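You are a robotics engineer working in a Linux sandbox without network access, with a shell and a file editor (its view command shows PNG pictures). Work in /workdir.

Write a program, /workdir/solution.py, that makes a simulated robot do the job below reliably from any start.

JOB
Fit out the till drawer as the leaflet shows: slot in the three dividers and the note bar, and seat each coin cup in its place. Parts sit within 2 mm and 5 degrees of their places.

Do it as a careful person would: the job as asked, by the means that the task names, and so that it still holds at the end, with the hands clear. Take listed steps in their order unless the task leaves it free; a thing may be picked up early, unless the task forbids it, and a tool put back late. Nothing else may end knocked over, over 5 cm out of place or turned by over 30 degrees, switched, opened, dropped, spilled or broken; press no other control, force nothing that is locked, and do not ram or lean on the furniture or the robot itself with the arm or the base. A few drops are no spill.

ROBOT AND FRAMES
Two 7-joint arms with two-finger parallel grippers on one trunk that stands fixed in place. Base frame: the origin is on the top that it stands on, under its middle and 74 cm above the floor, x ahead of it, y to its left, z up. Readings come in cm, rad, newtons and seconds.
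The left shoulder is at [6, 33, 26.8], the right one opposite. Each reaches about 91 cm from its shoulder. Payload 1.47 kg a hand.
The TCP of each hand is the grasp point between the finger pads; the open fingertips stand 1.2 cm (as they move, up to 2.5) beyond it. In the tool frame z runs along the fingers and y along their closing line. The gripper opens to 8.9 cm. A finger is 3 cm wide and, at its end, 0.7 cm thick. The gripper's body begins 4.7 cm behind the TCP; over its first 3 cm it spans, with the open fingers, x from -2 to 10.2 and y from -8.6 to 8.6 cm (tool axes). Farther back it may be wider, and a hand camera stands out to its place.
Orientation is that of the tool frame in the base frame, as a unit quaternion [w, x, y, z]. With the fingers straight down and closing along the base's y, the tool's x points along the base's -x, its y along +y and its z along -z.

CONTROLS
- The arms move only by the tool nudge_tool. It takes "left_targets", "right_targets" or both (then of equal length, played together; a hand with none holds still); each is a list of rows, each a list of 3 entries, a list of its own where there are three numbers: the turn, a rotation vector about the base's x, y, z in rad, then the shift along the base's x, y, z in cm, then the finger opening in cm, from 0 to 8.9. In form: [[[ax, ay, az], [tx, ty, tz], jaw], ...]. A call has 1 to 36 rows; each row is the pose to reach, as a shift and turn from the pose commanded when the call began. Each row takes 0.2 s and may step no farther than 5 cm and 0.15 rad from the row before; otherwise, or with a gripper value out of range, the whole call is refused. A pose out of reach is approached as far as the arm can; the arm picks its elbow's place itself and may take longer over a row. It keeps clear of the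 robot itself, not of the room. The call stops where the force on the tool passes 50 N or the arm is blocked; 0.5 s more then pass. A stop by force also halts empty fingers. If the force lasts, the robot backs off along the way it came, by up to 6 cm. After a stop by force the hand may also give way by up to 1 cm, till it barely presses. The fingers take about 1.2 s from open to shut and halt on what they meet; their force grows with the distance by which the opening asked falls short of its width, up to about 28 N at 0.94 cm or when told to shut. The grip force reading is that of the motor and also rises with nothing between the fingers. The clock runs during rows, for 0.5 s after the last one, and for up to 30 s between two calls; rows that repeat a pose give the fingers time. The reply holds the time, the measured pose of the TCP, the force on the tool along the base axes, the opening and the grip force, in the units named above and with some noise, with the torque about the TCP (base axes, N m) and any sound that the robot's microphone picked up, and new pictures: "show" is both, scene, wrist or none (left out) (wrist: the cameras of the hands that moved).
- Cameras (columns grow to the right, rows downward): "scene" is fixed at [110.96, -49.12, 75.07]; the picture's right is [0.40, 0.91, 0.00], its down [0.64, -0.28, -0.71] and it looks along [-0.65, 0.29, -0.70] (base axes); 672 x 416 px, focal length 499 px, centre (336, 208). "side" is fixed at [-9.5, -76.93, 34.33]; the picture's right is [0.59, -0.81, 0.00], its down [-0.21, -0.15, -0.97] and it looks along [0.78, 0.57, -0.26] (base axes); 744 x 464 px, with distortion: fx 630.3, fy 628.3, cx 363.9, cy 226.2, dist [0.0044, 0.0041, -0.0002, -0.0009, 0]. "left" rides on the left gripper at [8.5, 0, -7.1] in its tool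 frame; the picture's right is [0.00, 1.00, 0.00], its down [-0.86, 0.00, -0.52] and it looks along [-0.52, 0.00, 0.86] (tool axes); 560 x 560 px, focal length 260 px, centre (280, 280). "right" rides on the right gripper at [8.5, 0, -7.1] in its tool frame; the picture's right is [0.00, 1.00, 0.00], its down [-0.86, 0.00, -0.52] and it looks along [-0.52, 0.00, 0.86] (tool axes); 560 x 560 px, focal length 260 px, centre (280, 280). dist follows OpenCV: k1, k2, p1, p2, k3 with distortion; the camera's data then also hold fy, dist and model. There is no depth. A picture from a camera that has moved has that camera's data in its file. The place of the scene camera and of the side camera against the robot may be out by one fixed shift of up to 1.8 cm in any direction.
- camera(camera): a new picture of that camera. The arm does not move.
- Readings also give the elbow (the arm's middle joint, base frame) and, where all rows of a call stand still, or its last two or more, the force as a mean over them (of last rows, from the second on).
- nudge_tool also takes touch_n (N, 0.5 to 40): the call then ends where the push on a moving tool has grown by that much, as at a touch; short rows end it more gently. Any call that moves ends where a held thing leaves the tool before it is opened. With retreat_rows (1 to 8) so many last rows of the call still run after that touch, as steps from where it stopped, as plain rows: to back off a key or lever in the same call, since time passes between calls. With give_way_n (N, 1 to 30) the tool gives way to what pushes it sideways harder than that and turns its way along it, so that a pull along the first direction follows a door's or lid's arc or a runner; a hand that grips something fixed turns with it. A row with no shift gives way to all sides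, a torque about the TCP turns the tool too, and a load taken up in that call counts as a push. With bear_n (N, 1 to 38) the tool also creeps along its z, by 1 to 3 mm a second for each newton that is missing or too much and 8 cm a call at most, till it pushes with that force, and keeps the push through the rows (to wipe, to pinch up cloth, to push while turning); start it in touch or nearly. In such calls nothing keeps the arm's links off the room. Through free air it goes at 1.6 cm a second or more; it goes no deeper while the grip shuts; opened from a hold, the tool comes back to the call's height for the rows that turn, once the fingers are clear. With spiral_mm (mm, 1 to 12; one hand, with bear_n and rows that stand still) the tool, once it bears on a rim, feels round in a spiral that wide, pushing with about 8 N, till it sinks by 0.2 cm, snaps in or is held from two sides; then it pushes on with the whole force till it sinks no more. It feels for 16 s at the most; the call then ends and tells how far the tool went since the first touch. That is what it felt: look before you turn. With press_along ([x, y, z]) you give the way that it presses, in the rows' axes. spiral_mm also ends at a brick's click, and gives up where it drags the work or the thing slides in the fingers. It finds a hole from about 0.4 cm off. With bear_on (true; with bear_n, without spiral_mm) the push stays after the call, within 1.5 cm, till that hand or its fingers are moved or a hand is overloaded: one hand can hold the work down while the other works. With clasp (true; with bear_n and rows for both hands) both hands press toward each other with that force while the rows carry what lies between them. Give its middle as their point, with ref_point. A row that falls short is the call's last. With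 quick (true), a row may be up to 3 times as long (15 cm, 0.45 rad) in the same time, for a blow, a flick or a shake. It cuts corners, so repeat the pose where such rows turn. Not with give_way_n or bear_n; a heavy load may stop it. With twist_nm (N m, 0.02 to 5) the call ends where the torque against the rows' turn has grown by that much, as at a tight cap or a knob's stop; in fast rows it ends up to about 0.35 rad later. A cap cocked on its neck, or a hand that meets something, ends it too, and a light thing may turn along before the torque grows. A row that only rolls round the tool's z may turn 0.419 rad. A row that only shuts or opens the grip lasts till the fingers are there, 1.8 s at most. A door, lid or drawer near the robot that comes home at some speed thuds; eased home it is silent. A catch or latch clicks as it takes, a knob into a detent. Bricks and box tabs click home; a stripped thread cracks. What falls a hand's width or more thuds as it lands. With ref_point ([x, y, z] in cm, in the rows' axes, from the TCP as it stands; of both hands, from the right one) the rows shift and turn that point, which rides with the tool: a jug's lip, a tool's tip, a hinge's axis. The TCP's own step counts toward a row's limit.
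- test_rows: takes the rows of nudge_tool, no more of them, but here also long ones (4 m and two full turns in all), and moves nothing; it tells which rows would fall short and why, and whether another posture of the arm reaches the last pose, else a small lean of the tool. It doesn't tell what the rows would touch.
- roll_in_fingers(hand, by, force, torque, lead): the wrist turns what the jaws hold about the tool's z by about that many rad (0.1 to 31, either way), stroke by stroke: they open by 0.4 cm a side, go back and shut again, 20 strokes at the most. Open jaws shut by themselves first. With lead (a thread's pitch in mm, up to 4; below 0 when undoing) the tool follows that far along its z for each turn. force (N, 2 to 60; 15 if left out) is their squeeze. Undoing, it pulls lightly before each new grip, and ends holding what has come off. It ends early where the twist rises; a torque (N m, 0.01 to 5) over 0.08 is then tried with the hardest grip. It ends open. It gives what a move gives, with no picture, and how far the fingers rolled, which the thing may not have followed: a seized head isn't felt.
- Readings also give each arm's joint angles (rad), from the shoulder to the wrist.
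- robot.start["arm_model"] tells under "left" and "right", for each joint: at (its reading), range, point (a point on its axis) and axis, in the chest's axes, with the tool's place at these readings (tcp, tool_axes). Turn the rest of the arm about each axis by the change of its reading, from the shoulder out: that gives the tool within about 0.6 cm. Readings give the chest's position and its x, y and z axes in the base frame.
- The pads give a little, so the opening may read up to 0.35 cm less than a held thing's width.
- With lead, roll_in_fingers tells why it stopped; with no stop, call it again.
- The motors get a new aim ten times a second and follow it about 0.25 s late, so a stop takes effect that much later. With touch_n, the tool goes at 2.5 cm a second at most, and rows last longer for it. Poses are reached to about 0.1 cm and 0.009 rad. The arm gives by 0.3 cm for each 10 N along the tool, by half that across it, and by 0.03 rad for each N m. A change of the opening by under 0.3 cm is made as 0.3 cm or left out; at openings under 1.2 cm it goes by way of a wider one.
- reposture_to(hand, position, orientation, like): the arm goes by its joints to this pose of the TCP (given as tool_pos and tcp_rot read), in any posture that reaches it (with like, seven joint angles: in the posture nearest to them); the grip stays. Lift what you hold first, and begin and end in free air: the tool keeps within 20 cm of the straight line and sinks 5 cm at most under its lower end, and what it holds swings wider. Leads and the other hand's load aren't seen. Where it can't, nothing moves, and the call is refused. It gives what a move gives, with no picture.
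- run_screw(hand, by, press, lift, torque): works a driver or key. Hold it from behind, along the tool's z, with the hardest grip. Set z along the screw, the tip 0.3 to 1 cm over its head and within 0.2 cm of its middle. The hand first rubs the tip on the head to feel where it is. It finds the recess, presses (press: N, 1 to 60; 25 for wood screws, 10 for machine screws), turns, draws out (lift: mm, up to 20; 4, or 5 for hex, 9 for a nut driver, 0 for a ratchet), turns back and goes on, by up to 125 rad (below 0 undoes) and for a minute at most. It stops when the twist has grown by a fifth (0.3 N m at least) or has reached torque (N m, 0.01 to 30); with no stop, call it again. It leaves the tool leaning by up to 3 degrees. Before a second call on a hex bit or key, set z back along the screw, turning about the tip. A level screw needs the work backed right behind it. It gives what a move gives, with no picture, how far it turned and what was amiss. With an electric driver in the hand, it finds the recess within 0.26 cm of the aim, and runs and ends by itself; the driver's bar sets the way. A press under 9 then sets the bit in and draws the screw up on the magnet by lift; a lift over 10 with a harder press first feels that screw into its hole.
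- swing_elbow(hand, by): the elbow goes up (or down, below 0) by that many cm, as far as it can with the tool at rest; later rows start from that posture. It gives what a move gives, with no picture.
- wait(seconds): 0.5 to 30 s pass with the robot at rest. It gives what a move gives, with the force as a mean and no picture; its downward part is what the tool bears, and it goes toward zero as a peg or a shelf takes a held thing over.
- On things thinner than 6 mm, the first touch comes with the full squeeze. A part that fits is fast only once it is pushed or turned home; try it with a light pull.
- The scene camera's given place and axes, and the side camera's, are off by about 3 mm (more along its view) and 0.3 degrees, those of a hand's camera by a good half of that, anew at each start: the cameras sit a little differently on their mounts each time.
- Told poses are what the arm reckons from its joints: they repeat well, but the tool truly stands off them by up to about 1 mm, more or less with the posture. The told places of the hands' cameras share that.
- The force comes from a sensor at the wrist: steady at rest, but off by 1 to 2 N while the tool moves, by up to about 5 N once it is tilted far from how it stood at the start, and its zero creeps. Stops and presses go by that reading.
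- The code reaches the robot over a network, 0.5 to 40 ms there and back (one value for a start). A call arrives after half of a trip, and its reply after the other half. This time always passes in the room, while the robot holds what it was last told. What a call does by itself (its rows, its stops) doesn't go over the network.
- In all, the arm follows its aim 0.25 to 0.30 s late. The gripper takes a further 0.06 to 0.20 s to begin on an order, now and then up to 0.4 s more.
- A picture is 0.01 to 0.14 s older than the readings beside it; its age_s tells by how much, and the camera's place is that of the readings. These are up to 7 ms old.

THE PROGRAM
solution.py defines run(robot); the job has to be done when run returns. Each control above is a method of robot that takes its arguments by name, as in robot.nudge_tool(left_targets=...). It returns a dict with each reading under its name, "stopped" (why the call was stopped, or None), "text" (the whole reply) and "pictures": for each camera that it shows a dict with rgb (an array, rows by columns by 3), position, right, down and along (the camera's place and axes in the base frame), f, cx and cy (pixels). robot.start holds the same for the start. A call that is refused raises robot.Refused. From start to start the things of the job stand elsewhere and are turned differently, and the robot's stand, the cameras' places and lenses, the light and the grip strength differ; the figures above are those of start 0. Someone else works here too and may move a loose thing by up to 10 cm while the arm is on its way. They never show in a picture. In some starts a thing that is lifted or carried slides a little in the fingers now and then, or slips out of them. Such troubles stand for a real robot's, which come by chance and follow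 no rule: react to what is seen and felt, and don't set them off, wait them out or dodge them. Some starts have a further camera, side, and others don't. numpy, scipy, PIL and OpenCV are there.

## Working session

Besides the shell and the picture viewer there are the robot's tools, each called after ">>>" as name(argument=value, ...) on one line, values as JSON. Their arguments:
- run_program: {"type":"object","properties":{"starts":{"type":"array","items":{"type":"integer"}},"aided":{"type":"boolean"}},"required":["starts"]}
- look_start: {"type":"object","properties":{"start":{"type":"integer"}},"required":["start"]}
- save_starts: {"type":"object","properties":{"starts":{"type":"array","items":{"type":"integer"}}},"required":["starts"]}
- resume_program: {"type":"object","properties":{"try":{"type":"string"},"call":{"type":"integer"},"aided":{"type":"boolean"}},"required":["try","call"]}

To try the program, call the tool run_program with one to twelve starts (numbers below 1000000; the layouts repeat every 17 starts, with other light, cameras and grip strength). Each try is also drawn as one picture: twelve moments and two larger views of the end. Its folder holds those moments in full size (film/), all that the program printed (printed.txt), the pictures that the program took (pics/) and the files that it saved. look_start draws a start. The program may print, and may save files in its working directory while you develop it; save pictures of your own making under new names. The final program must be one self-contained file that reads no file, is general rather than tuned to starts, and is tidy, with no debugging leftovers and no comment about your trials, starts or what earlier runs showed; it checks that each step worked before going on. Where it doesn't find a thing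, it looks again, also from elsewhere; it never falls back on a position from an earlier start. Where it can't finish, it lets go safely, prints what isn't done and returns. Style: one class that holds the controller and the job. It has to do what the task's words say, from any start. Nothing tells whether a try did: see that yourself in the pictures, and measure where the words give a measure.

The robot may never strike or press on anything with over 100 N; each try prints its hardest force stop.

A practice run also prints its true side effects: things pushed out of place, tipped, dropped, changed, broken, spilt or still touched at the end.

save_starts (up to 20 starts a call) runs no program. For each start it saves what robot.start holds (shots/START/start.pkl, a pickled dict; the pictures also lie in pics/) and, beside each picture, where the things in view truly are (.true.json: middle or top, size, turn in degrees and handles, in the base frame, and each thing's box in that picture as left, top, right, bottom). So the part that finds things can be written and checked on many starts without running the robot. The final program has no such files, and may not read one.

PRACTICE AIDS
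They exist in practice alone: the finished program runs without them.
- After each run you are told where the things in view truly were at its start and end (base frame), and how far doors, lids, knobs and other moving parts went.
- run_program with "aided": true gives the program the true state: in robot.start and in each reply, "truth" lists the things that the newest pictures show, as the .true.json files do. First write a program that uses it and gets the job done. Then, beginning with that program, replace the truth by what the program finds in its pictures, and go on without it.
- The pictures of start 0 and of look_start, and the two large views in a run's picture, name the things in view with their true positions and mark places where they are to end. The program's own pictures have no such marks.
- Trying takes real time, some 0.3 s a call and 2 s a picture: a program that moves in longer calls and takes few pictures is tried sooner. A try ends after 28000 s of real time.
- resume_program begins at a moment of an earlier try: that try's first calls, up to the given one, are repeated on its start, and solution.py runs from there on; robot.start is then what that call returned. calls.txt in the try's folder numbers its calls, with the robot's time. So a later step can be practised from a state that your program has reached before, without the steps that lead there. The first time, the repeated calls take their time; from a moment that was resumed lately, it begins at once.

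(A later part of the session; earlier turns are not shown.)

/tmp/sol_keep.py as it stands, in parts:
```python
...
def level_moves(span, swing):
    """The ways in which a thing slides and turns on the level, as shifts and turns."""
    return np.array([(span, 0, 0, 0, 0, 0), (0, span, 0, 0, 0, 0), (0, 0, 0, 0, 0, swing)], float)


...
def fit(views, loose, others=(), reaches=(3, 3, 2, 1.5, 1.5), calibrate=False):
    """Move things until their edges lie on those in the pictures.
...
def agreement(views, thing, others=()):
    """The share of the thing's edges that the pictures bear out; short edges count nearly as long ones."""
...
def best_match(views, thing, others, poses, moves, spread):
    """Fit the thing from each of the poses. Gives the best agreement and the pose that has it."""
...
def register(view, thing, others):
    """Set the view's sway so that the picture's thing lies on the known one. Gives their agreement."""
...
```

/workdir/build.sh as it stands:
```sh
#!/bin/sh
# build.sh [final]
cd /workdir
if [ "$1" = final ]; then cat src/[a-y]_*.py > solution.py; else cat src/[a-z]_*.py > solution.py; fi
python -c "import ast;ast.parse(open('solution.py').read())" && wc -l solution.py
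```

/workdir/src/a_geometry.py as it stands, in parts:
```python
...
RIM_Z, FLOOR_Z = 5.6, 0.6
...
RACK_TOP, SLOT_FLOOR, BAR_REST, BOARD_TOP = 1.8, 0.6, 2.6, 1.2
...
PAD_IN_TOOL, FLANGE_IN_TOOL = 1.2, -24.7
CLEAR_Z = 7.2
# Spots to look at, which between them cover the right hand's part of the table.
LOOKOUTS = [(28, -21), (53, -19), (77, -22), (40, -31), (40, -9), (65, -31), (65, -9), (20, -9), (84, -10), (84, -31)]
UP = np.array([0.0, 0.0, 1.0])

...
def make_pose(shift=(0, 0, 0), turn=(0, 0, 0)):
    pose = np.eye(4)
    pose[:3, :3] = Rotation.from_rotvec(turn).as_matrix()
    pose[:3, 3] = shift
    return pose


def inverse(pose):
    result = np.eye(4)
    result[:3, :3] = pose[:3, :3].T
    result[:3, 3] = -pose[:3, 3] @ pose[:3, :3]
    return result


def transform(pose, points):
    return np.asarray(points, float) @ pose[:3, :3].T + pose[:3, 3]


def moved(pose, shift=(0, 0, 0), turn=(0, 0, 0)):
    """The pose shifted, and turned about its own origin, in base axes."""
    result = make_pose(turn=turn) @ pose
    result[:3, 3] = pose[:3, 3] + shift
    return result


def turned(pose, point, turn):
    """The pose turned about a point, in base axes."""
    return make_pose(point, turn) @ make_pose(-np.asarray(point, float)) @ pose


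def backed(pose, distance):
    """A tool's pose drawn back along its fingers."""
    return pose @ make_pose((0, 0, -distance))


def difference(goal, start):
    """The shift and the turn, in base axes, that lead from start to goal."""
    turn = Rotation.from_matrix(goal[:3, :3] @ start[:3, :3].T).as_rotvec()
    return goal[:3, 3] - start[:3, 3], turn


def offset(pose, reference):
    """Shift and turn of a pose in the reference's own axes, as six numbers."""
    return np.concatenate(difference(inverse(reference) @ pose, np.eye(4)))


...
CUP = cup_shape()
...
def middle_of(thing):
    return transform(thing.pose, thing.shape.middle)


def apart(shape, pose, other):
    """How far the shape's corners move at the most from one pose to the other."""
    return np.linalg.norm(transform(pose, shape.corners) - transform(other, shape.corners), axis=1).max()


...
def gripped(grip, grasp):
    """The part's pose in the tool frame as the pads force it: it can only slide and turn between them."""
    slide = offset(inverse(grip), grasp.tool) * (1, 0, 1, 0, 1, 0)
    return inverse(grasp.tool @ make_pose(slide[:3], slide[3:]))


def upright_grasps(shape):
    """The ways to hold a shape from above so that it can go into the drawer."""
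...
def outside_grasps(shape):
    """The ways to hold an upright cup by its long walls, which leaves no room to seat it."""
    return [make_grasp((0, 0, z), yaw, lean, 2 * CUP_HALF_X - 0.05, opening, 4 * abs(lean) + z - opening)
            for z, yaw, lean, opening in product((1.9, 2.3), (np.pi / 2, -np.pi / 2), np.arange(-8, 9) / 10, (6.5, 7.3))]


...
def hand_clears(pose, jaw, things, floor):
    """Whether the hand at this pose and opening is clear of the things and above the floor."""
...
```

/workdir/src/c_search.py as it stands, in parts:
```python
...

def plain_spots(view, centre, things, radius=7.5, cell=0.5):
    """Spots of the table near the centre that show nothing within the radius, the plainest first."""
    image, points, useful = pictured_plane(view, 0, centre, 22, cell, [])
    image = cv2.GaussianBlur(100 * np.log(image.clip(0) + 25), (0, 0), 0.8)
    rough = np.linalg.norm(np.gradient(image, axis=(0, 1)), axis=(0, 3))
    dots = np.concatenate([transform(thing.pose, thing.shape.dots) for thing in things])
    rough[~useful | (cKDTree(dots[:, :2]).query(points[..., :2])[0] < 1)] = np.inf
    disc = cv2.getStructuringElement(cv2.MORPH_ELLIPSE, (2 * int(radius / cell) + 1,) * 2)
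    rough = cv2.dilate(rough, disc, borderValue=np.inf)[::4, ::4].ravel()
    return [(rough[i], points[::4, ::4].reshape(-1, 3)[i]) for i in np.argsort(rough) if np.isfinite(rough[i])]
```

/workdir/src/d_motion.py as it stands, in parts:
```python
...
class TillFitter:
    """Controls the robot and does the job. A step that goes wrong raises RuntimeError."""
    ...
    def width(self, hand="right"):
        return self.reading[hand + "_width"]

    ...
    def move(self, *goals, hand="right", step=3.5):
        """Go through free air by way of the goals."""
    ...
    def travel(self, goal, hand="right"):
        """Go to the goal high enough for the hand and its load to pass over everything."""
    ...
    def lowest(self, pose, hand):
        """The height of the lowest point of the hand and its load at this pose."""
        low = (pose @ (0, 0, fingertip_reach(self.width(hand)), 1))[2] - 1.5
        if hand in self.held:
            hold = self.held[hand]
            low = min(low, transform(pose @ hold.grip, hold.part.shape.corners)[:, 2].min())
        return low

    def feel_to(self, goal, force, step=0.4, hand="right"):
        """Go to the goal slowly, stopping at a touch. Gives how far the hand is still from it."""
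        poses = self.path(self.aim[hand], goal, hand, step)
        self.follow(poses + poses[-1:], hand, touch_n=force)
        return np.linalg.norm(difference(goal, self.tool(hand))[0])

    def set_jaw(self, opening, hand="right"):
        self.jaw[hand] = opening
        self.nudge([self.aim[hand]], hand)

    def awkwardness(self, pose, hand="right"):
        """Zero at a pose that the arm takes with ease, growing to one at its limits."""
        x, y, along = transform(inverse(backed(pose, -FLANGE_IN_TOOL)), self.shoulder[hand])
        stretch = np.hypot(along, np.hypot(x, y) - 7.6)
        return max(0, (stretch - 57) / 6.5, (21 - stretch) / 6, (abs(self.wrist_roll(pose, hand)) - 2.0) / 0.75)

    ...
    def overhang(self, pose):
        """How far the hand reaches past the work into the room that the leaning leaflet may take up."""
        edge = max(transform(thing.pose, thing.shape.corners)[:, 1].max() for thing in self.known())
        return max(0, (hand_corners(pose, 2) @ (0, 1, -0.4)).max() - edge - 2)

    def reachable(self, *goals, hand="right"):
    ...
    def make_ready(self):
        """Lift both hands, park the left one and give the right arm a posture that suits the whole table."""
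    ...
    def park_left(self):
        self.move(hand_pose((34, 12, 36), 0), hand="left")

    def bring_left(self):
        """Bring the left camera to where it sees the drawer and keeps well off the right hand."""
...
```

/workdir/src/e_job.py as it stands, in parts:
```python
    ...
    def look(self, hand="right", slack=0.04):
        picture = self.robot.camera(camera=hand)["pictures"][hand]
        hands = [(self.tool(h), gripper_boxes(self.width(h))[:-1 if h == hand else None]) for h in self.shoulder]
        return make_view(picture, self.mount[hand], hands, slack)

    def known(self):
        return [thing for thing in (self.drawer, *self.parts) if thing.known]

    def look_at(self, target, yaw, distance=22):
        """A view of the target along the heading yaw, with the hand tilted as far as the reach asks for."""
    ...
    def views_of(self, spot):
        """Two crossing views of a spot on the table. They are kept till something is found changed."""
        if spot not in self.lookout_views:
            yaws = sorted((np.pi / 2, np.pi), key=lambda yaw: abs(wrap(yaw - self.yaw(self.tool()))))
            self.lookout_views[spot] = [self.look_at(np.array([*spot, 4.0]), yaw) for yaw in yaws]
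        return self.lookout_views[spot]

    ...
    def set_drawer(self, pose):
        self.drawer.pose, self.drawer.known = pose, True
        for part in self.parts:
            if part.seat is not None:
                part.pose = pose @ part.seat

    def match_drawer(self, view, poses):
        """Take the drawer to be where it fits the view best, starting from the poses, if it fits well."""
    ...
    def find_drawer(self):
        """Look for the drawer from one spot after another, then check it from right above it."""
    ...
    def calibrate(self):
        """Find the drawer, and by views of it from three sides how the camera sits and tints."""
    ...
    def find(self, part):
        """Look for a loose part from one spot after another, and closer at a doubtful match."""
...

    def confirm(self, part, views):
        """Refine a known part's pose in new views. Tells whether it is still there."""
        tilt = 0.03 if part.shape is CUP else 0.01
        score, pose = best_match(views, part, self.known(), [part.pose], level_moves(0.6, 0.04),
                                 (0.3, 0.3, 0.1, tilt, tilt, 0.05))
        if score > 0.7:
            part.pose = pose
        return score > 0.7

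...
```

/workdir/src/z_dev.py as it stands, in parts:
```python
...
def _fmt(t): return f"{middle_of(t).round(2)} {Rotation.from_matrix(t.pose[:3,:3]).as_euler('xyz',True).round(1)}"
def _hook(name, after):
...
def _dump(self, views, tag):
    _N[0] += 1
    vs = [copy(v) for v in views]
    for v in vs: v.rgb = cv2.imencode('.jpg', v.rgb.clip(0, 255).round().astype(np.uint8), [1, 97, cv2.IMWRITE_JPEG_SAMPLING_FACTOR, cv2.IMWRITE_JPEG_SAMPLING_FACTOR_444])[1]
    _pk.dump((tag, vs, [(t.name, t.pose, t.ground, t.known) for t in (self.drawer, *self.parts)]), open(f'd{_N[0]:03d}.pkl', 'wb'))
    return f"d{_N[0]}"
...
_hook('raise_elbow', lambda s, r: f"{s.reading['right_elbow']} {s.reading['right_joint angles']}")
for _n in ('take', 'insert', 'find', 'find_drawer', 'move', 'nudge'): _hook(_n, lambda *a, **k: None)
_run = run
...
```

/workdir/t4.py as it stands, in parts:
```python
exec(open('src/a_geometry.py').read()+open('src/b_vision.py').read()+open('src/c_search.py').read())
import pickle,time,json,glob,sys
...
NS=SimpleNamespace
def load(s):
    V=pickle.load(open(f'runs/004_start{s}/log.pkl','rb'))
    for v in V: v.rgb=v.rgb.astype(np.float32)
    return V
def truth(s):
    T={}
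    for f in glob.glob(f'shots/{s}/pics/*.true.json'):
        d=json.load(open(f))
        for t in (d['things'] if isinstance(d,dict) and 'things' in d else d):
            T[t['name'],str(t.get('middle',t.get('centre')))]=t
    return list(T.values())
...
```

View /workdir/v/b.jpg

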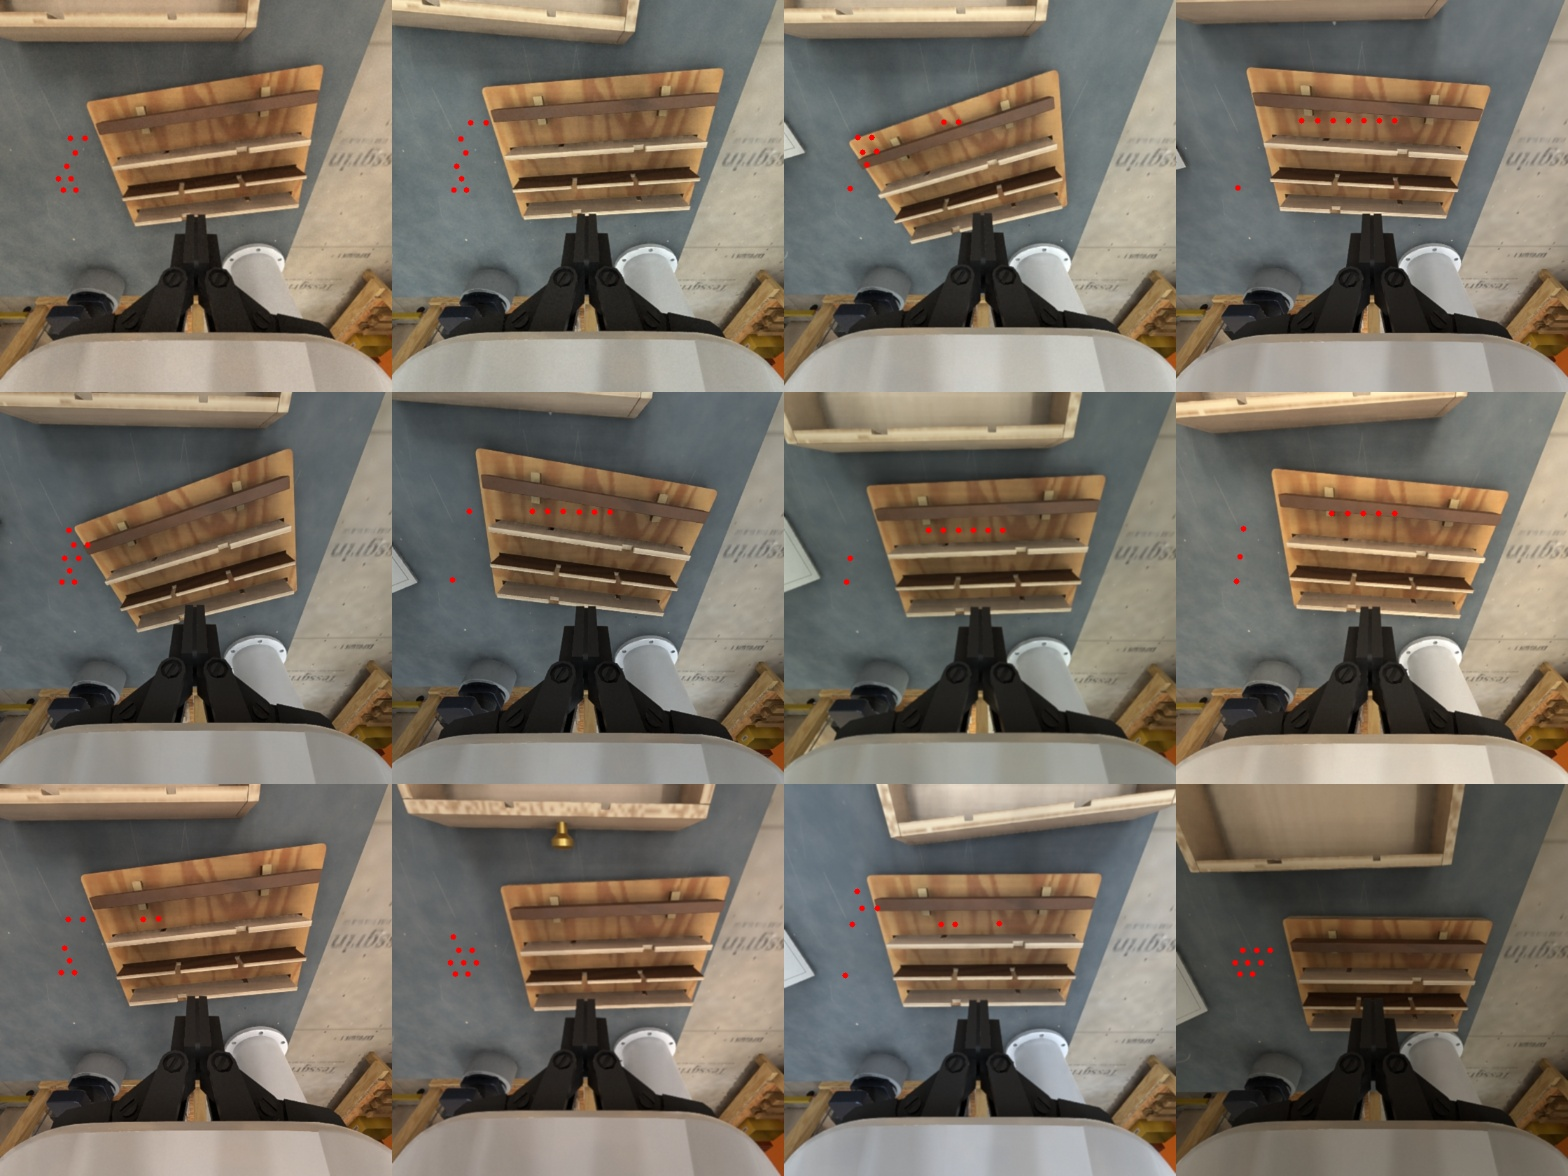

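```bash
cd /workdir; python - <<'EOF'
p='src/c_search.py'; s=open(p).read()
s=s.replace("radius=7.5, cell=0.5","radius=6.5, cell=0.5")
open(p,'w').write(s)
p='src/e_job.py'; s=open(p).read()
s=s[:s.index("    def confirm(self")]+'''    def confirm(self, part):
        """Refine a loose part's pose in a new view, and make sure that it is still there."""
        tilt = 0.015 if part.shape is CUP else 0.004
        views = [self.look(slack=1e-3)]
        score, pose = best_match(views, part, self.known(), [part.pose], level_moves(0.5, 0.04),
                                 (0.3, 0.3, 0.08, 0.015, tilt, 0.05))
        if score < 0.6:
            raise RuntimeError(f"the {part.name} is not where it was")
        part.pose = pose
        return views

    def refit_held(self, views):
        """Fit the held part anew. It is taken to have slid in the fingers only if that fits clearly better."""
        hold, tool, others = self.held["right"], self.tool(), self.known()
        slides = np.array([(*tool[:3, 0] * 0.6, 0, 0, 0), (*tool[:3, 2] * 0.6, 0, 0, 0), (0, 0, 0, *tool[:3, 1] * 0.07)])
        score, pose = best_match(views, hold.part, others, [hold.part.pose], 0.1 * slides, FIRM_GRIP)
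        pad = transform(tool, (0, 0, PAD_IN_TOOL))
        for pitches in ((0,), (-0.4, -0.27, -0.14, 0.14, 0.27, 0.4)):
            starts = [turned(hold.part.pose, pad, pitch * tool[:3, 1]) for pitch in pitches]
            slid = best_match(views, hold.part, others, starts, slides, np.multiply(FIRM_GRIP, (3, 1, 3, 1, 5, 1)))
            if slid[0] > score + 0.07:
                score, pose = slid
            if score > 0.65:
                break
        hold.part.pose = pose
        return score

    def measure_held(self, part, helped):
        """Fit the held part and the drawer below it in the same pictures, so that the arm's errors drop out."""
        views = [self.look(slack=1e-3)]
        if not self.match_drawer(views[0], [self.drawer.pose]):
            self.drawer.known = False
            raise RuntimeError("the drawer is not where it was")
        if helped:
            views.append(self.look("left", slack=0.3))
            register(views[1], self.drawer, self.known())
        self.refit_held(views)
        fit(views, [(part, FIRM_GRIP), (self.drawer, (0.2, 0.2, 0.1, 0.002, 0.002, 0.01))], self.known())
        self.set_drawer(self.drawer.pose)
        self.held["right"].grip = inverse(self.tool()) @ part.pose
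        return views

    def free_spots(self):
        """Spots on the table, within easy reach, where the pictures show room to set a cup down."""
        dots = cKDTree(np.concatenate([transform(thing.pose, thing.shape.dots)[:, :2] for thing in self.known()]))
        spots = []
        for lookout in sorted(LOOKOUTS, key=lambda spot: -dots.query(spot)[0]):
            spots += [(rough, spot) for rough, spot in plain_spots(self.views_of(lookout)[1], lookout, self.known())
                      if np.all((spot[:2] > (15, -34)) & (spot[:2] < (66, 3)))]
            if spots and min(rough for rough, _ in spots) < 15:
                return [spot for rough, spot in spots if rough < 15][:6]
        raise RuntimeError("there is no room to set a part down")

    # ---- taking and placing

    def free_places(self, part):
        taken = [middle_of(other) for other in self.parts if other.seat is not None and other is not part]
        return [place for place in part.places
                if all(np.linalg.norm(transform(self.drawer.pose @ place, part.shape.middle) - middle) > 1
                       for middle in taken)]

    def plan(self, part, grasps, goals):
        """The easiest grasp and goal, by its index, with which the hand can take the part and set it there."""
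        def strain(tool):
            worst = max(self.awkwardness(pose) for pose in (tool, backed(tool, 5)))
            return 3 * worst ** 2 + self.overhang(tool) if worst < 1 else np.inf

        others = [thing for thing in self.known() if thing is not part]
        options = []
        for grasp in grasps:
            take = part.pose @ grasp.tool
            cost = grasp.cost + strain(take)
            if np.isfinite(cost) and all(hand_clears(backed(take, back), grasp.opening, [part, *others],
                                                     floor_under(part) + 0.1) for back in (0, 1.5, 3)):
                options += [(cost + strain(goal @ grasp.tool), index, grasp) for index, goal in enumerate(goals)]
        tries = 0
        for cost, index, grasp in sorted(options, key=lambda option: option[0]):
            take, put = part.pose @ grasp.tool, goals[index] @ grasp.tool
            if not np.isfinite(cost) or tries == 12:
                break
            if all(hand_clears(moved(put, rise * UP), grasp.width + 1.2, others, 0.1) for rise in (0, 1.5, 3)):
                tries += 1
                if self.reachable(backed(take, 7), take, moved(take, 7 * UP), moved(put, 7 * UP), put):
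                    return grasp, index
        return None

    def take(self, part, grasp):
        """Go to the part, look at it on the way and between the fingers, grip it and lift it clear."""
        self.jaw["right"] = grasp.opening
        self.travel(backed(part.pose @ grasp.tool, 7))
        self.lookout_views = {}
        self.confirm(part)
        self.move(backed(part.pose @ grasp.tool, 6))
        try:
            if self.feel_to(part.pose @ grasp.tool, 6) > 0.4:
                raise RuntimeError(f"the fingers met something on the way to the {part.name}")
            self.confirm(part)
            self.set_jaw(0)
            if abs(self.width() - grasp.width) > 0.15:
                raise RuntimeError(f"the fingers missed the {part.name}")
        except RuntimeError:
            self.set_jaw(grasp.opening)
            self.move(backed(self.aim["right"], 6), step=1)
            raise
        self.held["right"] = SimpleNamespace(part=part, grasp=grasp, width=self.width(),
                                             grip=gripped(inverse(self.tool()) @ part.pose, grasp))
        part.ground, part.seat = 0.0, None
        self.move(moved(self.aim["right"], 2 * UP), step=0.5)

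    def line_up(self, part, place, helped):
        """Bring the held part just above its place, as closely as the pictures tell."""
        above = make_pose((RIM_Z + 0.4 - place[2, 3]) * UP) @ place
        for _ in range(4):
            self.measure_held(part, helped)
            goal = self.drawer.pose @ above @ inverse(self.held["right"].grip)
            shift, turn = difference(goal, self.aim["right"])
            self.move(goal, step=0.5)
            if np.linalg.norm(shift) < 0.15 and np.linalg.norm(turn) < 0.012:
                return

    def lower(self, part, place, helped):
        """Lower the lined-up part by feel. Tells whether it got home."""
        depth = offset(part.pose, self.drawer.pose @ place)[2]
        for force, most in ((6, 1.3), (6, 6), (10, 6), (14, 6)):
            self.feel_to(moved(self.aim["right"], -min(depth + 0.4, most) * UP), force)
            self.measure_held(part, helped)
            before, error = depth, offset(part.pose, self.drawer.pose @ place)
            depth = error[2]
            if depth < 0.15:
                return True
            if depth > before - 0.15 or abs(error[4]) * part.shape.high[0] > 0.3:
                break
        return False

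    def insert(self, part, place):
        helped = part.shape is not CUP
        start = moved(self.drawer.pose @ place, (CLEAR_Z - place[2, 3]) * UP)
        self.travel(start @ inverse(self.held["right"].grip))
        if helped:
            self.bring_left()
        for _ in range(4):
            self.line_up(part, place, helped)
            if self.lower(part, place, helped):
                break
            self.move(moved(self.aim["right"], (RIM_Z + 1 - part.pose[2, 3]) * UP), step=0.5)
        else:
            raise RuntimeError(f"the {part.name} would not go in")
        self.let_go()
        part.seat = place
        self.set_drawer(self.drawer.pose)
        if helped:
            self.park_left()

    def set_down(self, part, goal):
        """Lower the held part onto the table at the goal and let go of it."""
        self.travel(moved(goal, 3 * UP) @ inverse(self.held["right"].grip))
        self.feel_to(moved(self.aim["right"], -3.5 * UP), 5)
        self.let_go()

    def let_go(self):
        hold = self.held.pop("right")
        self.set_jaw(hold.width + 1.2)
        self.move(moved(self.aim["right"], 4 * UP), step=1)
        self.lookout_views = {}

    def bring_nearer(self, part):
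        """Carry a cup whose tab the hand can't get at to a free spot."""
        goals = [make_pose(spot, yaw * UP) for spot in self.free_spots() for yaw in np.arange(8) * np.pi / 4]
        plan = self.plan(part, outside_grasps(part.shape), goals)
        if plan is None:
            raise RuntimeError(f"the hand can't get at the {part.name}")
        self.take(part, plan[0])
        self.set_down(part, goals[plan[1]])

    # ---- the job

    def next_step(self):
        """Seat one of the parts that the leaflet asks for next, or get one within reach."""
        loose = [part for part in self.parts if part.seat is None]
        due = [part for part in loose if part.shape is loose[0].shape]
        for part in loose:
            if not part.known and (part.shape is CUP) == (due[0].shape is CUP):
                self.find(part)
        for part in due:
            places = self.free_places(part)
            plan = self.plan(part, upright_grasps(part.shape), [self.drawer.pose @ place for place in places])
            if plan:
                self.take(part, plan[0])
                self.insert(part, places[plan[1]])
                return
        if due[0].shape is not CUP:
            raise RuntimeError(f"the hand can't get at the {due[0].name}")
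        self.bring_nearer(due[0])

    def recover(self):
        """After a trouble: lift the hand, forget where the loose things were, and see to a held part."""
        self.lookout_views = {}
        self.move(moved(self.aim["right"], max(CLEAR_Z + 1 - self.lowest(self.tool(), "right"), 0.5) * UP), step=1)
        self.park_left()
        for part in self.parts:
            if part.seat is None and not any(part is hold.part for hold in self.held.values()):
                part.known = False
        self.find_drawer()
        if self.held:
            hold = self.held["right"]
            self.insert(hold.part, min(self.free_places(hold.part), key=lambda place: self.awkwardness(
                self.drawer.pose @ place @ inverse(hold.grip))))

    def run(self):
        self.make_ready()
        self.calibrate()
        troubles, troubled = 0, False
        while troubles < 4 and any(part.seat is None for part in self.parts):
            try:
                self.recover() if troubled else self.next_step()
                troubled = False
            except RuntimeError as trouble:
                print(trouble)
                troubles, troubled = troubles + 1, True
        self.look_at(middle_of(self.drawer), np.pi)


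def run(robot):
    TillFitter(robot).run()
'''
open(p,'w').write(s)
p='src/a_geometry.py'; s=open(p).read()
s=s.replace("CLEAR_Z = 7.2\n","CLEAR_Z = 7.2\n# How far a held part may be off its known pose in the fingers: shifts and turns in its own axes.\nFIRM_GRIP = (0.08, 0.05, 0.08, 0.003, 0.006, 0.004)\n")
s=s.replace('''def apart(shape''','''def floor_under(part):
    """The height of whatever a loose part may stand on, to which the fingers must not come down."""
    bottom = transform(part.pose, part.shape.corners)[:, 2].min()
    return max(part.ground, BOARD_TOP if bottom > 0.4 or part.pose[2, 2] < 0.99 else 0)


def apart(shape''')
open(p,'w').write(s)
p='src/z_dev.py'; s=open(p).read()
import re
s=re.sub(r"_hook\('confirm'.*\n", "_hook('confirm', lambda s, views, part: f\"{part.name} {_fmt(part)} {agreement(views, part, s.known()):.2f} {_dump(s, views, part.name)}\")\n_hook('free_spots', lambda s, r: f'{np.array(r)[:,:2].tolist()}')\n_hook('bring_left', lambda s, r: f\"{s.tool('left')[:3,3]}\")\n", s)
s=re.sub(r"_hook\('raise_elbow'.*\n","",s)
s=s.replace("'find_drawer', 'move', 'nudge')","'find_drawer', 'move', 'nudge', 'next_step', 'recover', 'bring_nearer')")
open(p,'w').write(s)
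EOF
./build.sh
cat > t8.py <<'EOF'
# offline: which cups / slats have a plan, from the truth
exec(open('t4.py').read()); exec(''.join(open(f).read() for f in sorted(glob.glob('src/[a-y]_*.py'))))
import os
for s in sorted(map(int,os.listdir('shots'))):
    if s>16: continue
    T={}; 
    for t in truth(s): T.setdefault(t['name'],{})[tuple(t['centre'])]=t
    f=TillFitter(NS(start=pickle.load(open(f'shots/{s}/start.pkl','rb')))); f.reachable=lambda *a:True
    d=list(T['till drawer'].values())[0]; yaw=np.radians(d['yaw']); P=make_pose((*d['centre'][:2],0),yaw*UP)@make_pose((0,1,0)); f.set_drawer(P)
    nd=list(T['birch note divider'].values())
    for p in f.parts:
        t=nd.pop() if 'note div' in p.name else list(T[[k for k in T if p.name.split()[0] in k and p.name.split()[-1] in k][0]].values())[0]
        p.pose=make_pose(t['centre'],np.radians(t['yaw']+(90 if p.shape is CUP else 0))*UP)@make_pose(-p.shape.middle); p.known=True; p.tilt=t['tilt']
        if p.shape is not CUP: p.ground=1.9
    out=[]; t0=time.time()
    for p in f.parts:
        pl=f.free_places(p); r=f.plan(p,upright_grasps(p.shape),[P@q for q in pl])
        if r: out.append(f"{r[0].tool[0,3]:.0f}/{np.arcsin(r[0].tool[0,2]):.1f}"+('t' if p.tilt>3 else ''))
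        else:
            r2=f.plan(p,outside_grasps(p.shape),[make_pose((24,-2,0),y*UP) for y in np.arange(8)*np.pi/4])
            out.append('STAGE'+(f"{np.arccos(-r2[0].tool[2,2]):.1f}" if r2 else 'NONE')+('t' if p.tilt>3 else ''))
        p.seat=pl[r[1] if r else 0]; f.set_drawer(P)
    print(s,out,round(time.time()-t0))
EOF
python t8.py
```

```text
1190 solution.py
0 ['0/-0.2', '-0/0.0', '0/-0.4', '-0/0.0', '-1/0.6', '0/-0.1', 'STAGE0.4'] 3
1 ['0/-0.2', '-0/0.0', '1/-0.5', '-0/0.0', 'STAGE0.5', '0/-0.2t', '-0/0.1'] 2
2 ['0/-0.2', '-0/0.0', '0/-0.4', '-0/0.0', '1/-0.6', '-0/0.0t', 'STAGE0.4'] 3
3 ['0/-0.2', '-0/0.0', '1/-0.5', '-0/0.0', '-0/0.2t', '0/-0.1', '1/-0.6t'] 2
4 ['0/-0.3', '-0/0.0', '0/-0.4', '-0/0.0', '-1/0.6', 'STAGE0.4', '-0/0.2'] 2
5 ['0/-0.1', '-0/0.0', '0/-0.3', '0/-0.0', '-0/0.3', '0/-0.2', '0/-0.2'] 3
6 ['0/-0.2', '-0/0.0', '0/-0.4', '-0/0.0', '1/-0.6', '0/-0.2', '0/-0.3'] 3
7 ['0/-0.3', '-0/0.0', '1/-0.5', '-0/0.0', '-0/0.2', '-0/0.2', '-0/0.2'] 3
9 ['0/-0.1', '-0/0.0', '0/-0.3', '0/-0.0', '-0/0.1', '0/-0.1', '-1/0.6'] 3
10 ['0/-0.1', '-0/0.0', '0/-0.3', '0/-0.0', '1/-0.6t', '0/-0.0t', '-1/0.6'] 3
11 ['0/-0.2', '-0/0.0', '0/-0.4', '-0/0.0', 'STAGE0.7t', '-0/0.0t', 'STAGE0.4'] 3
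12 ['0/-0.2', '-0/0.0', '0/-0.3', '-0/0.0', 'STAGE0.6', '0/-0.2', '-0/0.1'] 3
13 ['0/-0.2', '0/-0.0', '0/-0.3', '-0/0.0', 'STAGE0.8', '-0/0.0', '1/-0.5'] 2
14 ['0/-0.2', '-0/0.0', '0/-0.4', '-0/0.0', '1/-0.5', '-0/0.0t', 'STAGE0.5'] 2
15 ['0/-0.3', '0/-0.0', '3/-0.4', '-0/0.0', 'STAGE0.7t', '0/-0.2', '0/-0.1'] 2
16 ['0/-0.2', '-0/0.0', '0/-0.4', '-0/0.0', '0/-0.3', '-0/0.4', '-0/0.1'] 2
```

>>> run_program(starts=[0,1,11,12,15,25])

```text
start 0: the program ran to its end; ended at 446 s after 277 calls; force stops 0; side effects: none; picture: runs/015_start0/film.png
truly, at the start (base frame, cm): till drawer middle [54.9, -18.0, 2.8], turned -1.0 degrees; walnut coin divider middle [27.0, -21.8, 2.9], turned 96.0 degrees; birch note divider middle [22.7, -22.2, 2.9], turned 96.0 degrees; birch note divider middle [31.3, -21.3, 2.9], turned -84.0 degrees; walnut note bar middle [35.7, -20.8, 3.5], turned 96.0 degrees; red coin cup middle [82.4, -12.1, 3.6], turned -40.0 degrees; yellow coin cup middle [75.1, -31.6, 3.6], turned 71.0 degrees; blue coin cup middle [77.8, -21.0, 3.6], turned 1.0 degrees; till drawer leaflet middle [55.3, 13.0, 13.3], turned -3.0 degrees; divider parts board middle [29.2, -21.5, 1.3], turned 6.0 degrees
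truly, at the end (base frame, cm): till drawer middle [54.9, -17.9, 2.8], turned -1.0 degrees; walnut coin divider middle [54.9, -22.1, 2.9], turned -1.0 degrees; birch note divider middle [58.9, -17.0, 2.9], turned 89.0 degrees; birch note divider middle [51.1, -16.9, 2.9], turned 89.0 degrees; walnut note bar middle [55.1, -12.9, 5.2], turned 179.0 degrees; red coin cup middle [47.0, -25.1, 3.0], turned 179.0 degrees; yellow coin cup middle [54.9, -25.3, 3.0], turned 179.0 degrees; blue coin cup middle [62.7, -25.3, 3.0], turned -1.0 degrees; coin cup board middle [77.8, -21.0, 0.6], turned 1.0 degrees; divider parts board middle [29.2, -21.5, 1.3], turned 6.0 degrees; till drawer leaflet middle [55.3, 13.0, 13.3], turned -3.0 degrees
the drawer is not where it was
there is no room to set a part down

start 1: the program ran to its end; ended at 308 s after 201 calls; force stops 0; side effects: none; picture: runs/015_start1/film.png
truly, at the start (base frame, cm): till drawer middle [54.5, -15.0, 2.8], turned 0.0 degrees; walnut coin divider middle [27.0, -23.1, 2.9], turned 98.0 degrees; birch note divider middle [22.8, -23.7, 2.9], turned 98.0 degrees; birch note divider middle [31.3, -22.5, 2.9], turned -82.0 degrees; walnut note bar middle [35.7, -21.9, 3.5], turned 98.0 degrees; red coin cup middle [79.1, -9.2, 3.6], turned -167.0 degrees; yellow coin cup middle [77.1, -37.3, 3.1], turned 9.0 degrees; blue coin cup middle [73.3, -22.5, 3.6], turned -21.0 degrees; till drawer leaflet middle [59.0, 14.1, 13.3], turned -10.0 degrees; divider parts board middle [29.2, -22.8, 1.3], turned 8.0 degrees
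truly, at the end (base frame, cm): till drawer middle [54.5, -15.0, 2.8], turned 0.0 degrees; walnut coin divider middle [54.5, -19.2, 2.9], turned 0.0 degrees; birch note divider middle [50.6, -14.0, 2.9], turned 90.0 degrees; birch note divider middle [58.4, -14.0, 2.9], turned 90.0 degrees; walnut note bar middle [54.6, -10.0, 5.2], turned -180.0 degrees; red coin cup middle [46.8, -22.3, 3.0], turned -180.0 degrees; yellow coin cup middle [54.6, -22.3, 3.0], turned 0.0 degrees; blue coin cup middle [62.4, -22.3, 3.0], turned 0.0 degrees; coin cup board middle [76.6, -22.1, 0.6], turned 6.0 degrees; divider parts board middle [29.2, -22.8, 1.3], turned 8.0 degrees; till drawer leaflet middle [59.0, 14.1, 13.3], turned -10.0 degrees; counter door blank middle [36.5, -5.8, -20.1], turned 0.0 degrees; cabinet bottom panel middle [72.5, -5.8, -20.1], turned 0.0 degrees

start 11: the program ran to its end; ended at 332 s after 211 calls; force stops 0; side effects: none; picture: runs/015_start11/film.png
truly, at the start (base frame, cm): till drawer middle [52.9, -17.4, 2.8], turned 1.0 degrees; walnut coin divider middle [26.4, -21.9, 2.9], turned 93.0 degrees; birch note divider middle [22.1, -22.1, 2.9], turned 93.0 degrees; birch note divider middle [30.7, -21.7, 2.9], turned -87.0 degrees; walnut note bar middle [35.1, -21.5, 3.5], turned 93.0 degrees; red coin cup middle [82.8, -10.9, 3.3], turned -15.0 degrees; yellow coin cup middle [70.0, -30.7, 3.3], turned 179.0 degrees; blue coin cup middle [76.4, -20.0, 3.6], turned 3.0 degrees; till drawer leaflet middle [45.2, 14.3, 13.3], turned 4.0 degrees; divider parts board middle [28.6, -21.8, 1.3], turned 3.0 degrees; coin cup board middle [76.4, -20.0, 0.6], turned 3.0 degrees
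truly, at the end (base frame, cm): till drawer middle [53.0, -17.2, 2.8], turned 2.0 degrees; walnut coin divider middle [53.1, -21.4, 2.9], turned 2.0 degrees; birch note divider middle [56.8, -16.1, 2.9], turned 92.0 degrees; birch note divider middle [49.0, -16.3, 2.9], turned 91.0 degrees; walnut note bar middle [52.9, -12.2, 5.2], turned -179.0 degrees; red coin cup middle [19.0, -0.5, 2.4], turned 130.0 degrees; yellow coin cup middle [53.2, -24.5, 3.0], turned -178.0 degrees; blue coin cup middle [76.4, -20.0, 3.6], turned 3.0 degrees; divider parts board middle [28.5, -21.8, 1.3], turned 3.0 degrees; coin cup board middle [76.4, -20.0, 0.6], turned 3.0 degrees; till drawer leaflet middle [45.2, 14.3, 13.3], turned 4.0 degrees
the drawer is not where it was
the drawer is not where it was
the red cup slipped out of the fingers
the right hand did not get to [40.  -7.8 19. ]

start 12: the program ran to its end; ended at 427 s after 195 calls; force stops 0; side effects: none; picture: runs/015_start12/film.png
truly, at the start (base frame, cm): till drawer middle [54.8, -14.5, 2.8], turned -177.0 degrees; walnut coin divider middle [26.3, -22.5, 2.9], turned 85.0 degrees; birch note divider middle [22.0, -22.2, 2.9], turned 85.0 degrees; birch note divider middle [30.6, -22.9, 2.9], turned -95.0 degrees; walnut note bar middle [35.0, -23.2, 3.5], turned 85.0 degrees; red coin cup middle [82.8, -14.5, 3.6], turned -164.0 degrees; yellow coin cup middle [75.5, -35.8, 3.6], turned 128.0 degrees; blue coin cup middle [74.3, -24.8, 3.6], turned -66.0 degrees; coin cup board middle [77.6, -22.7, 0.6], turned 0.0 degrees; till drawer leaflet middle [51.5, 13.8, 13.3], turned -7.0 degrees; divider parts board middle [28.5, -22.7, 1.3], turned -5.0 degrees
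truly, at the end (base frame, cm): till drawer middle [54.8, -14.5, 2.8], turned -177.0 degrees; walnut coin divider middle [27.8, -22.8, 2.1], turned 84.0 degrees; birch note divider middle [22.0, -22.2, 2.9], turned 85.0 degrees; birch note divider middle [30.7, -22.9, 2.9], turned -95.0 degrees; walnut note bar middle [35.0, -23.2, 3.5], turned 85.0 degrees; red coin cup middle [82.8, -14.5, 3.6], turned -164.0 degrees; yellow coin cup middle [75.5, -35.8, 3.6], turned 128.0 degrees; blue coin cup middle [74.3, -24.8, 3.6], turned -66.0 degrees; till drawer leaflet middle [51.5, 13.8, 13.3], turned -7.0 degrees; coin cup board middle [77.6, -22.7, 0.6], turned 0.0 degrees; divider parts board middle [28.5, -22.7, 1.3], turned -5.0 degrees
the coin divider slipped out of the fingers
the coin divider is nowhere to be seen
the coin divider is nowhere to be seen
the coin divider is nowhere to be seen

start 15: the program ran to its end; ended at 415 s after 271 calls; force stops 0; side effects: none; picture: runs/015_start15/film.png
truly, at the start (base frame, cm): till drawer middle [53.1, -18.9, 2.8], turned -91.0 degrees; walnut coin divider middle [25.8, -24.7, 2.9], turned 92.0 degrees; birch note divider middle [21.5, -24.8, 2.9], turned 92.0 degrees; birch note divider middle [30.1, -24.5, 2.9], turned -88.0 degrees; walnut note bar middle [34.5, -24.3, 3.5], turned 92.0 degrees; red coin cup middle [82.7, -8.2, 3.2], turned -25.0 degrees; yellow coin cup middle [76.9, -34.1, 3.6], turned 119.0 degrees; blue coin cup middle [73.8, -23.5, 3.6], turned 81.0 degrees; till drawer leaflet middle [53.4, 14.6, 13.3], turned -13.0 degrees; coin cup board middle [77.4, -22.8, 0.6], turned 3.0 degrees; divider parts board middle [28.0, -24.6, 1.3], turned 2.0 degrees
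truly, at the end (base frame, cm): till drawer middle [40.4, -15.2, 2.8], turned -86.0 degrees; walnut coin divider middle [36.3, -15.5, 2.9], turned -86.0 degrees; birch note divider middle [41.7, -19.0, 2.9], turned 4.0 degrees; birch note divider middle [41.2, -11.2, 2.9], turned 4.0 degrees; walnut note bar middle [45.4, -14.8, 5.2], turned -86.0 degrees; red coin cup middle [82.7, -8.2, 3.2], turned -25.0 degrees; yellow coin cup middle [40.7, -15.2, 3.0], turned 94.0 degrees; blue coin cup middle [33.7, -23.4, 3.0], turned 94.0 degrees; divider parts board middle [20.4, -24.3, 1.3], turned 8.0 degrees; till drawer leaflet middle [53.4, 14.6, 13.3], turned -13.0 degrees; counter door blank middle [36.5, -5.8, -20.1], turned 0.0 degrees; coin cup board middle [77.4, -22.8, 0.6], turned 3.0 degrees; leg socket middle [13.4, -10.5, -16.7], turned 0.0 degrees
the drawer is not where it was
the hand can't get at the red cup
the hand can't get at the red cup
the hand can't get at the red cup

start 25: the program ran to its end; ended at 197 s after 104 calls; force stops 0; side effects: td cross0 is still touched; picture: runs/015_start25/film.png
truly, at the start (base frame, cm): till drawer middle [50.5, -16.9, 2.8], turned 1.0 degrees; walnut coin divider middle [21.3, -22.8, 2.9], turned 89.0 degrees; birch note divider middle [17.0, -22.8, 2.9], turned 89.0 degrees; birch note divider middle [25.6, -22.9, 2.9], turned -91.0 degrees; walnut note bar middle [30.0, -22.9, 3.5], turned 89.0 degrees; red coin cup middle [73.7, -15.3, 3.6], turned -8.0 degrees; yellow coin cup middle [67.1, -36.1, 3.6], turned 0.0 degrees; blue coin cup middle [72.6, -27.4, 3.6], turned -177.0 degrees; coin cup board middle [72.4, -24.2, 0.6], turned -8.0 degrees; till drawer leaflet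 middle [38.6, 16.3, 13.3], turned -3.0 degrees; divider parts board middle [23.5, -22.8, 1.3], turned -1.0 degrees
truly, at the end (base frame, cm): till drawer middle [50.5, -16.9, 2.8], turned 1.0 degrees; walnut coin divider middle [50.6, -21.1, 2.9], turned 1.0 degrees; birch note divider middle [45.7, -16.8, 14.6], turned 0.0 degrees; birch note divider middle [46.6, -16.0, 2.9], turned 91.0 degrees; walnut note bar middle [30.0, -22.9, 3.5], turned 89.0 degrees; red coin cup middle [73.7, -15.3, 3.6], turned -8.0 degrees; yellow coin cup middle [67.1, -36.1, 3.6], turned 0.0 degrees; blue coin cup middle [72.6, -27.4, 3.6], turned -177.0 degrees; till drawer leaflet middle [38.6, 16.3, 13.3], turned -3.0 degrees; coin cup board middle [72.4, -24.2, 0.6], turned -8.0 degrees; divider parts board middle [23.5, -22.9, 1.3], turned -1.0 degrees
the left hand did not get to [41.7 -0.8 25.3]
the left hand did not get to [41.7 -0.7 25.3]
the left hand did not get to [41.7 -0.7 25.3]
the left hand did not get to [41.7 -0.8 25.3]
```

```bash
cd /workdir; for d in runs/015_*; do echo $d $(tail -1 $d/dev.txt); grep '!!' $d/dev.txt | cut -c1-120; done
```

```text
runs/015_start0 real 714 cpu 50
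[143] !! measure_held: the drawer is not where it was
[359] !! free_spots: there is no room to set a part down
runs/015_start1 real 523 cpu 35
runs/015_start11 real 591 cpu 50
[143] !! measure_held: the drawer is not where it was
[172] !! measure_held: the drawer is not where it was
[311] !! nudge: the red cup slipped out of the fingers
[328] !! move: the right hand did not get to [40.  -7.8 19. ]
runs/015_start12 real 641 cpu 127
[61] !! nudge: the coin divider slipped out of the fingers
[180] !! find: the coin divider is nowhere to be seen
[304] !! find: the coin divider is nowhere to be seen
[422] !! find: the coin divider is nowhere to be seen
runs/015_start15 real 676 cpu 60
[221] !! measure_held: the drawer is not where it was
[346] !! bring_nearer: the hand can't get at the red cup
[378] !! bring_nearer: the hand can't get at the red cup
[411] !! bring_nearer: the hand can't get at the red cup
runs/015_start25 real 411 cpu 34
[136] !! move: the left hand did not get to [41.7 -0.8 25.3]
[154] !! move: the left hand did not get to [41.7 -0.7 25.3]
[173] !! move: the left hand did not get to [41.7 -0.7 25.3]
[192] !! move: the left hand did not get to [41.7 -0.8 25.3]
```

```bash
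cd /workdir; awk -F'[][]' '$2>=185' runs/015_start15/dev.txt | cut -c1-170 | head -50
```

```text
[185] feel_to: short 0.49 F [-0.1, -0.9, 0.6] T [-0.01, -0.13, 0.11] w 1.19 stopped in row 4 (righ
[185] measure_held: d27 off [-1.54 -0.14  0.21] [4.1 0.3 1.6] ag 0.80 0.87 0.77 0.94 grip [0.18 0.07 2.08]
[199] search: red cup (77, -22) 0.87 [82.79 -8.19  3.28] [-0.7 21.8 65.1]
[199] search: yellow cup (77, -22) 0.96 [ 76.83 -33.98   3.65] [ 0.6  0.3 28.8]
[199] search: blue cup (77, -22) 0.97 [ 73.82 -23.45   3.61] [  0.1   0.4 170.5]
[199] plan: red cup None
[199] plan: yellow cup tool [-0.2  0.   4.7] z [ 0.2  -0.   -0.98] w 0.5 goal 0
[210] confirm: yellow cup [ 76.91 -34.05   3.66] [ 0.3 -0.3 28.7] 0.97 d28
[214] feel_to: short 0.04 F [-0.1, 0.3, 0.1] T [-0.05, -0.02, 0.0] w 1.84 
[214] confirm: yellow cup [ 76.94 -34.07   3.65] [ 0.4  0.  28.9] 0.85 d29
[221] !! measure_held: the drawer is not where it was
[237] measure_held: d30 off [-16.54  -0.1   62.39] [  5.5 399.   -1.1] ag 0.27 0.97 grip [-2.33  0.05  4.76]
[240] measure_held: d31 off [-3.2  -0.29 49.23] [-2.7 23.1  0.2] ag 0.35 0.94 grip [-2.78  0.03  4.99]
[242] measure_held: d32 off [ 0.27 -0.13 51.07] [-2.3 -0.1  0.7] ag 0.33 0.96 grip [-2.94  0.01  5.19]
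[243] measure_held: d33 off [-0.14 -0.27 51.96] [-2.1 -0.9  0.5] ag 0.32 0.94 grip [-3.05 -0.    5.3 ]
[244] line_up: aim err [-0.2  0.  -0.2 -1.7 -0.9  0.4]
[246] feel_to: short 0.10 F [-0.2, 0.2, -0.2] T [-0.03, 0.0, -0.03] w 0.48 
[246] measure_held: d34 off [-1.19  1.12 43.36] [ -1.9 -34.4   0.5] ag 0.40 0.97 grip [-3.06 -0.02  5.1 ]
[247] feel_to: short 4.70 F [-1.1, 0.1, 0.1] T [-0.02, 0.04, -0.01] w 0.48 stopped in row 2 (righ
[247] measure_held: d35 off [-1.22  1.24 42.75] [ -1.8 -35.1   0.8] ag 0.41 0.95 grip [-3.06 -0.05  5.11]
[249] measure_held: d36 off [-2.15  0.59 57.6 ] [-2.1 44.5 -0.5] ag 0.25 0.93 grip [-3.33 -0.06  5.34]
[251] measure_held: d37 off [-0.22 -0.25 54.57] [ 5.9 -0.2 -1.3] ag 0.32 0.94 grip [-3.29 -0.04  5.3 ]
[252] line_up: aim err [-0.2 -0.4  0.6  5.   0.1 -1.1]
[254] feel_to: short 0.02 F [0.1, 0.2, -0.4] T [-0.03, 0.05, -0.02] w 0.48 
[254] measure_held: d38 off [-2.84 -0.53 38.83] [ 5.3 28.8 -0.7] ag 0.46 0.96 grip [-3.65 -0.02  5.34]
[255] feel_to: short 4.11 F [-0.7, -0.1, 0.2] T [0.01, 0.07, 0.0] w 0.48 stopped in row 2 (righ
[255] measure_held: d39 off [-3.72 -0.31 38.11] [ 7.9 38.4 -0.7] ag 0.49 0.96 grip [-3.62  0.02  5.23]
[257] measure_held: d40 off [-32.59  -0.56  66.5 ] [  5.8 449.8   0.9] ag 0.37 0.93 grip [-5.61 -0.01  2.96]
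[260] measure_held: d41 off [-0.27 -1.83 48.12] [-3.5 97.   1.4] ag 0.45 0.91 grip [-6.07  0.05  3.15]
[261] measure_held: d42 off [ 3.27 -0.31 50.91] [ -0.4 -80.7   2.4] ag 0.36 0.90 grip [-6.25  0.06  3.53]
[262] measure_held: d43 off [ 0.82 -0.27 54.01] [-2.6  6.9 -2.3] ag 0.46 0.91 grip [-6.25  0.01  3.55]
[264] line_up: aim err [ 0.3 -0.8 -0.2 -2.5  3.4 -1.9]
[265] feel_to: short 0.02 F [0.0, 0.3, -0.6] T [-0.01, 0.01, -0.06] w 0.48 
[265] measure_held: d44 off [ 0.3  -0.19 39.91] [-8.1 11.7 -2.5] ag 0.56 0.91 grip [-6.34  0.    3.64]
[268] feel_to: short 0.60 F [0.4, -0.3, -0.3] T [0.02, 0.01, 0.01] w 0.51 stopped in row 12 (rig
[268] measure_held: d45 off [1.33 0.38 2.31] [-3.1  9.3 -9.7] ag 0.33 0.95 grip [-6.33  0.02  3.56]
[270] feel_to: short 0.52 F [0.1, -0.4, 0.8] T [0.01, -0.06, -0.01] w 0.48 stopped in row 3 (righ
[270] measure_held: d46 off [2.63 0.55 1.84] [  0.9 -88.7 -11.9] ag 0.39 0.93 grip [-6.32  0.04  3.39]
[274] measure_held: d47 off [ 2.83  1.07 58.19] [  2.7 -86.9  -9.8] ag 0.38 0.89 grip [-6.46  0.01  3.47]
[275] measure_held: d48 off [ 2.2  -0.06 44.42] [ 1.2 61.4 -0.8] ag 0.44 0.93 grip [-7.24  0.04  4.05]
[277] measure_held: d49 off [ 2.07 -0.24 45.03] [-3.9 58.9 -0. ] ag 0.53 0.90 grip [-7.98  0.05  4.67]
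[279] measure_held: d50 off [-0.65  1.06 51.27] [-2.5 19.6  1.3] ag 0.47 0.88 grip [-7.99 -0.04  4.66]
[280] line_up: aim err [0. 0. 0. 0. 0. 0.]
[281] feel_to: short 0.05 F [0.3, 0.5, -0.7] T [-0.02, 0.01, -0.07] w 0.48 
[281] measure_held: d51 off [ 3.16  1.12 37.34] [-2.  33.1 -1.5] ag 0.58 0.89 grip [-7.97 -0.07  4.96]
[285] feel_to: short 0.02 F [0.0, 0.1, -0.6] T [0.0, 0.0, -0.03] w 0.48 
[285] measure_held: d52 off [-0.52  0.81 -1.87] [ -2.  -15.3   0.3] ag 0.39 0.93 grip [-7.88 -0.07  4.59]
[296] search: red cup (84, -10) 0.95 [82.85 -8.1   3.16] [-0.  21.2 65. ]
[304] search: blue cup (77, -22) 0.97 [ 73.82 -23.47   3.6 ] [  0.1   0.4 170.5]
[304] plan: red cup None
```

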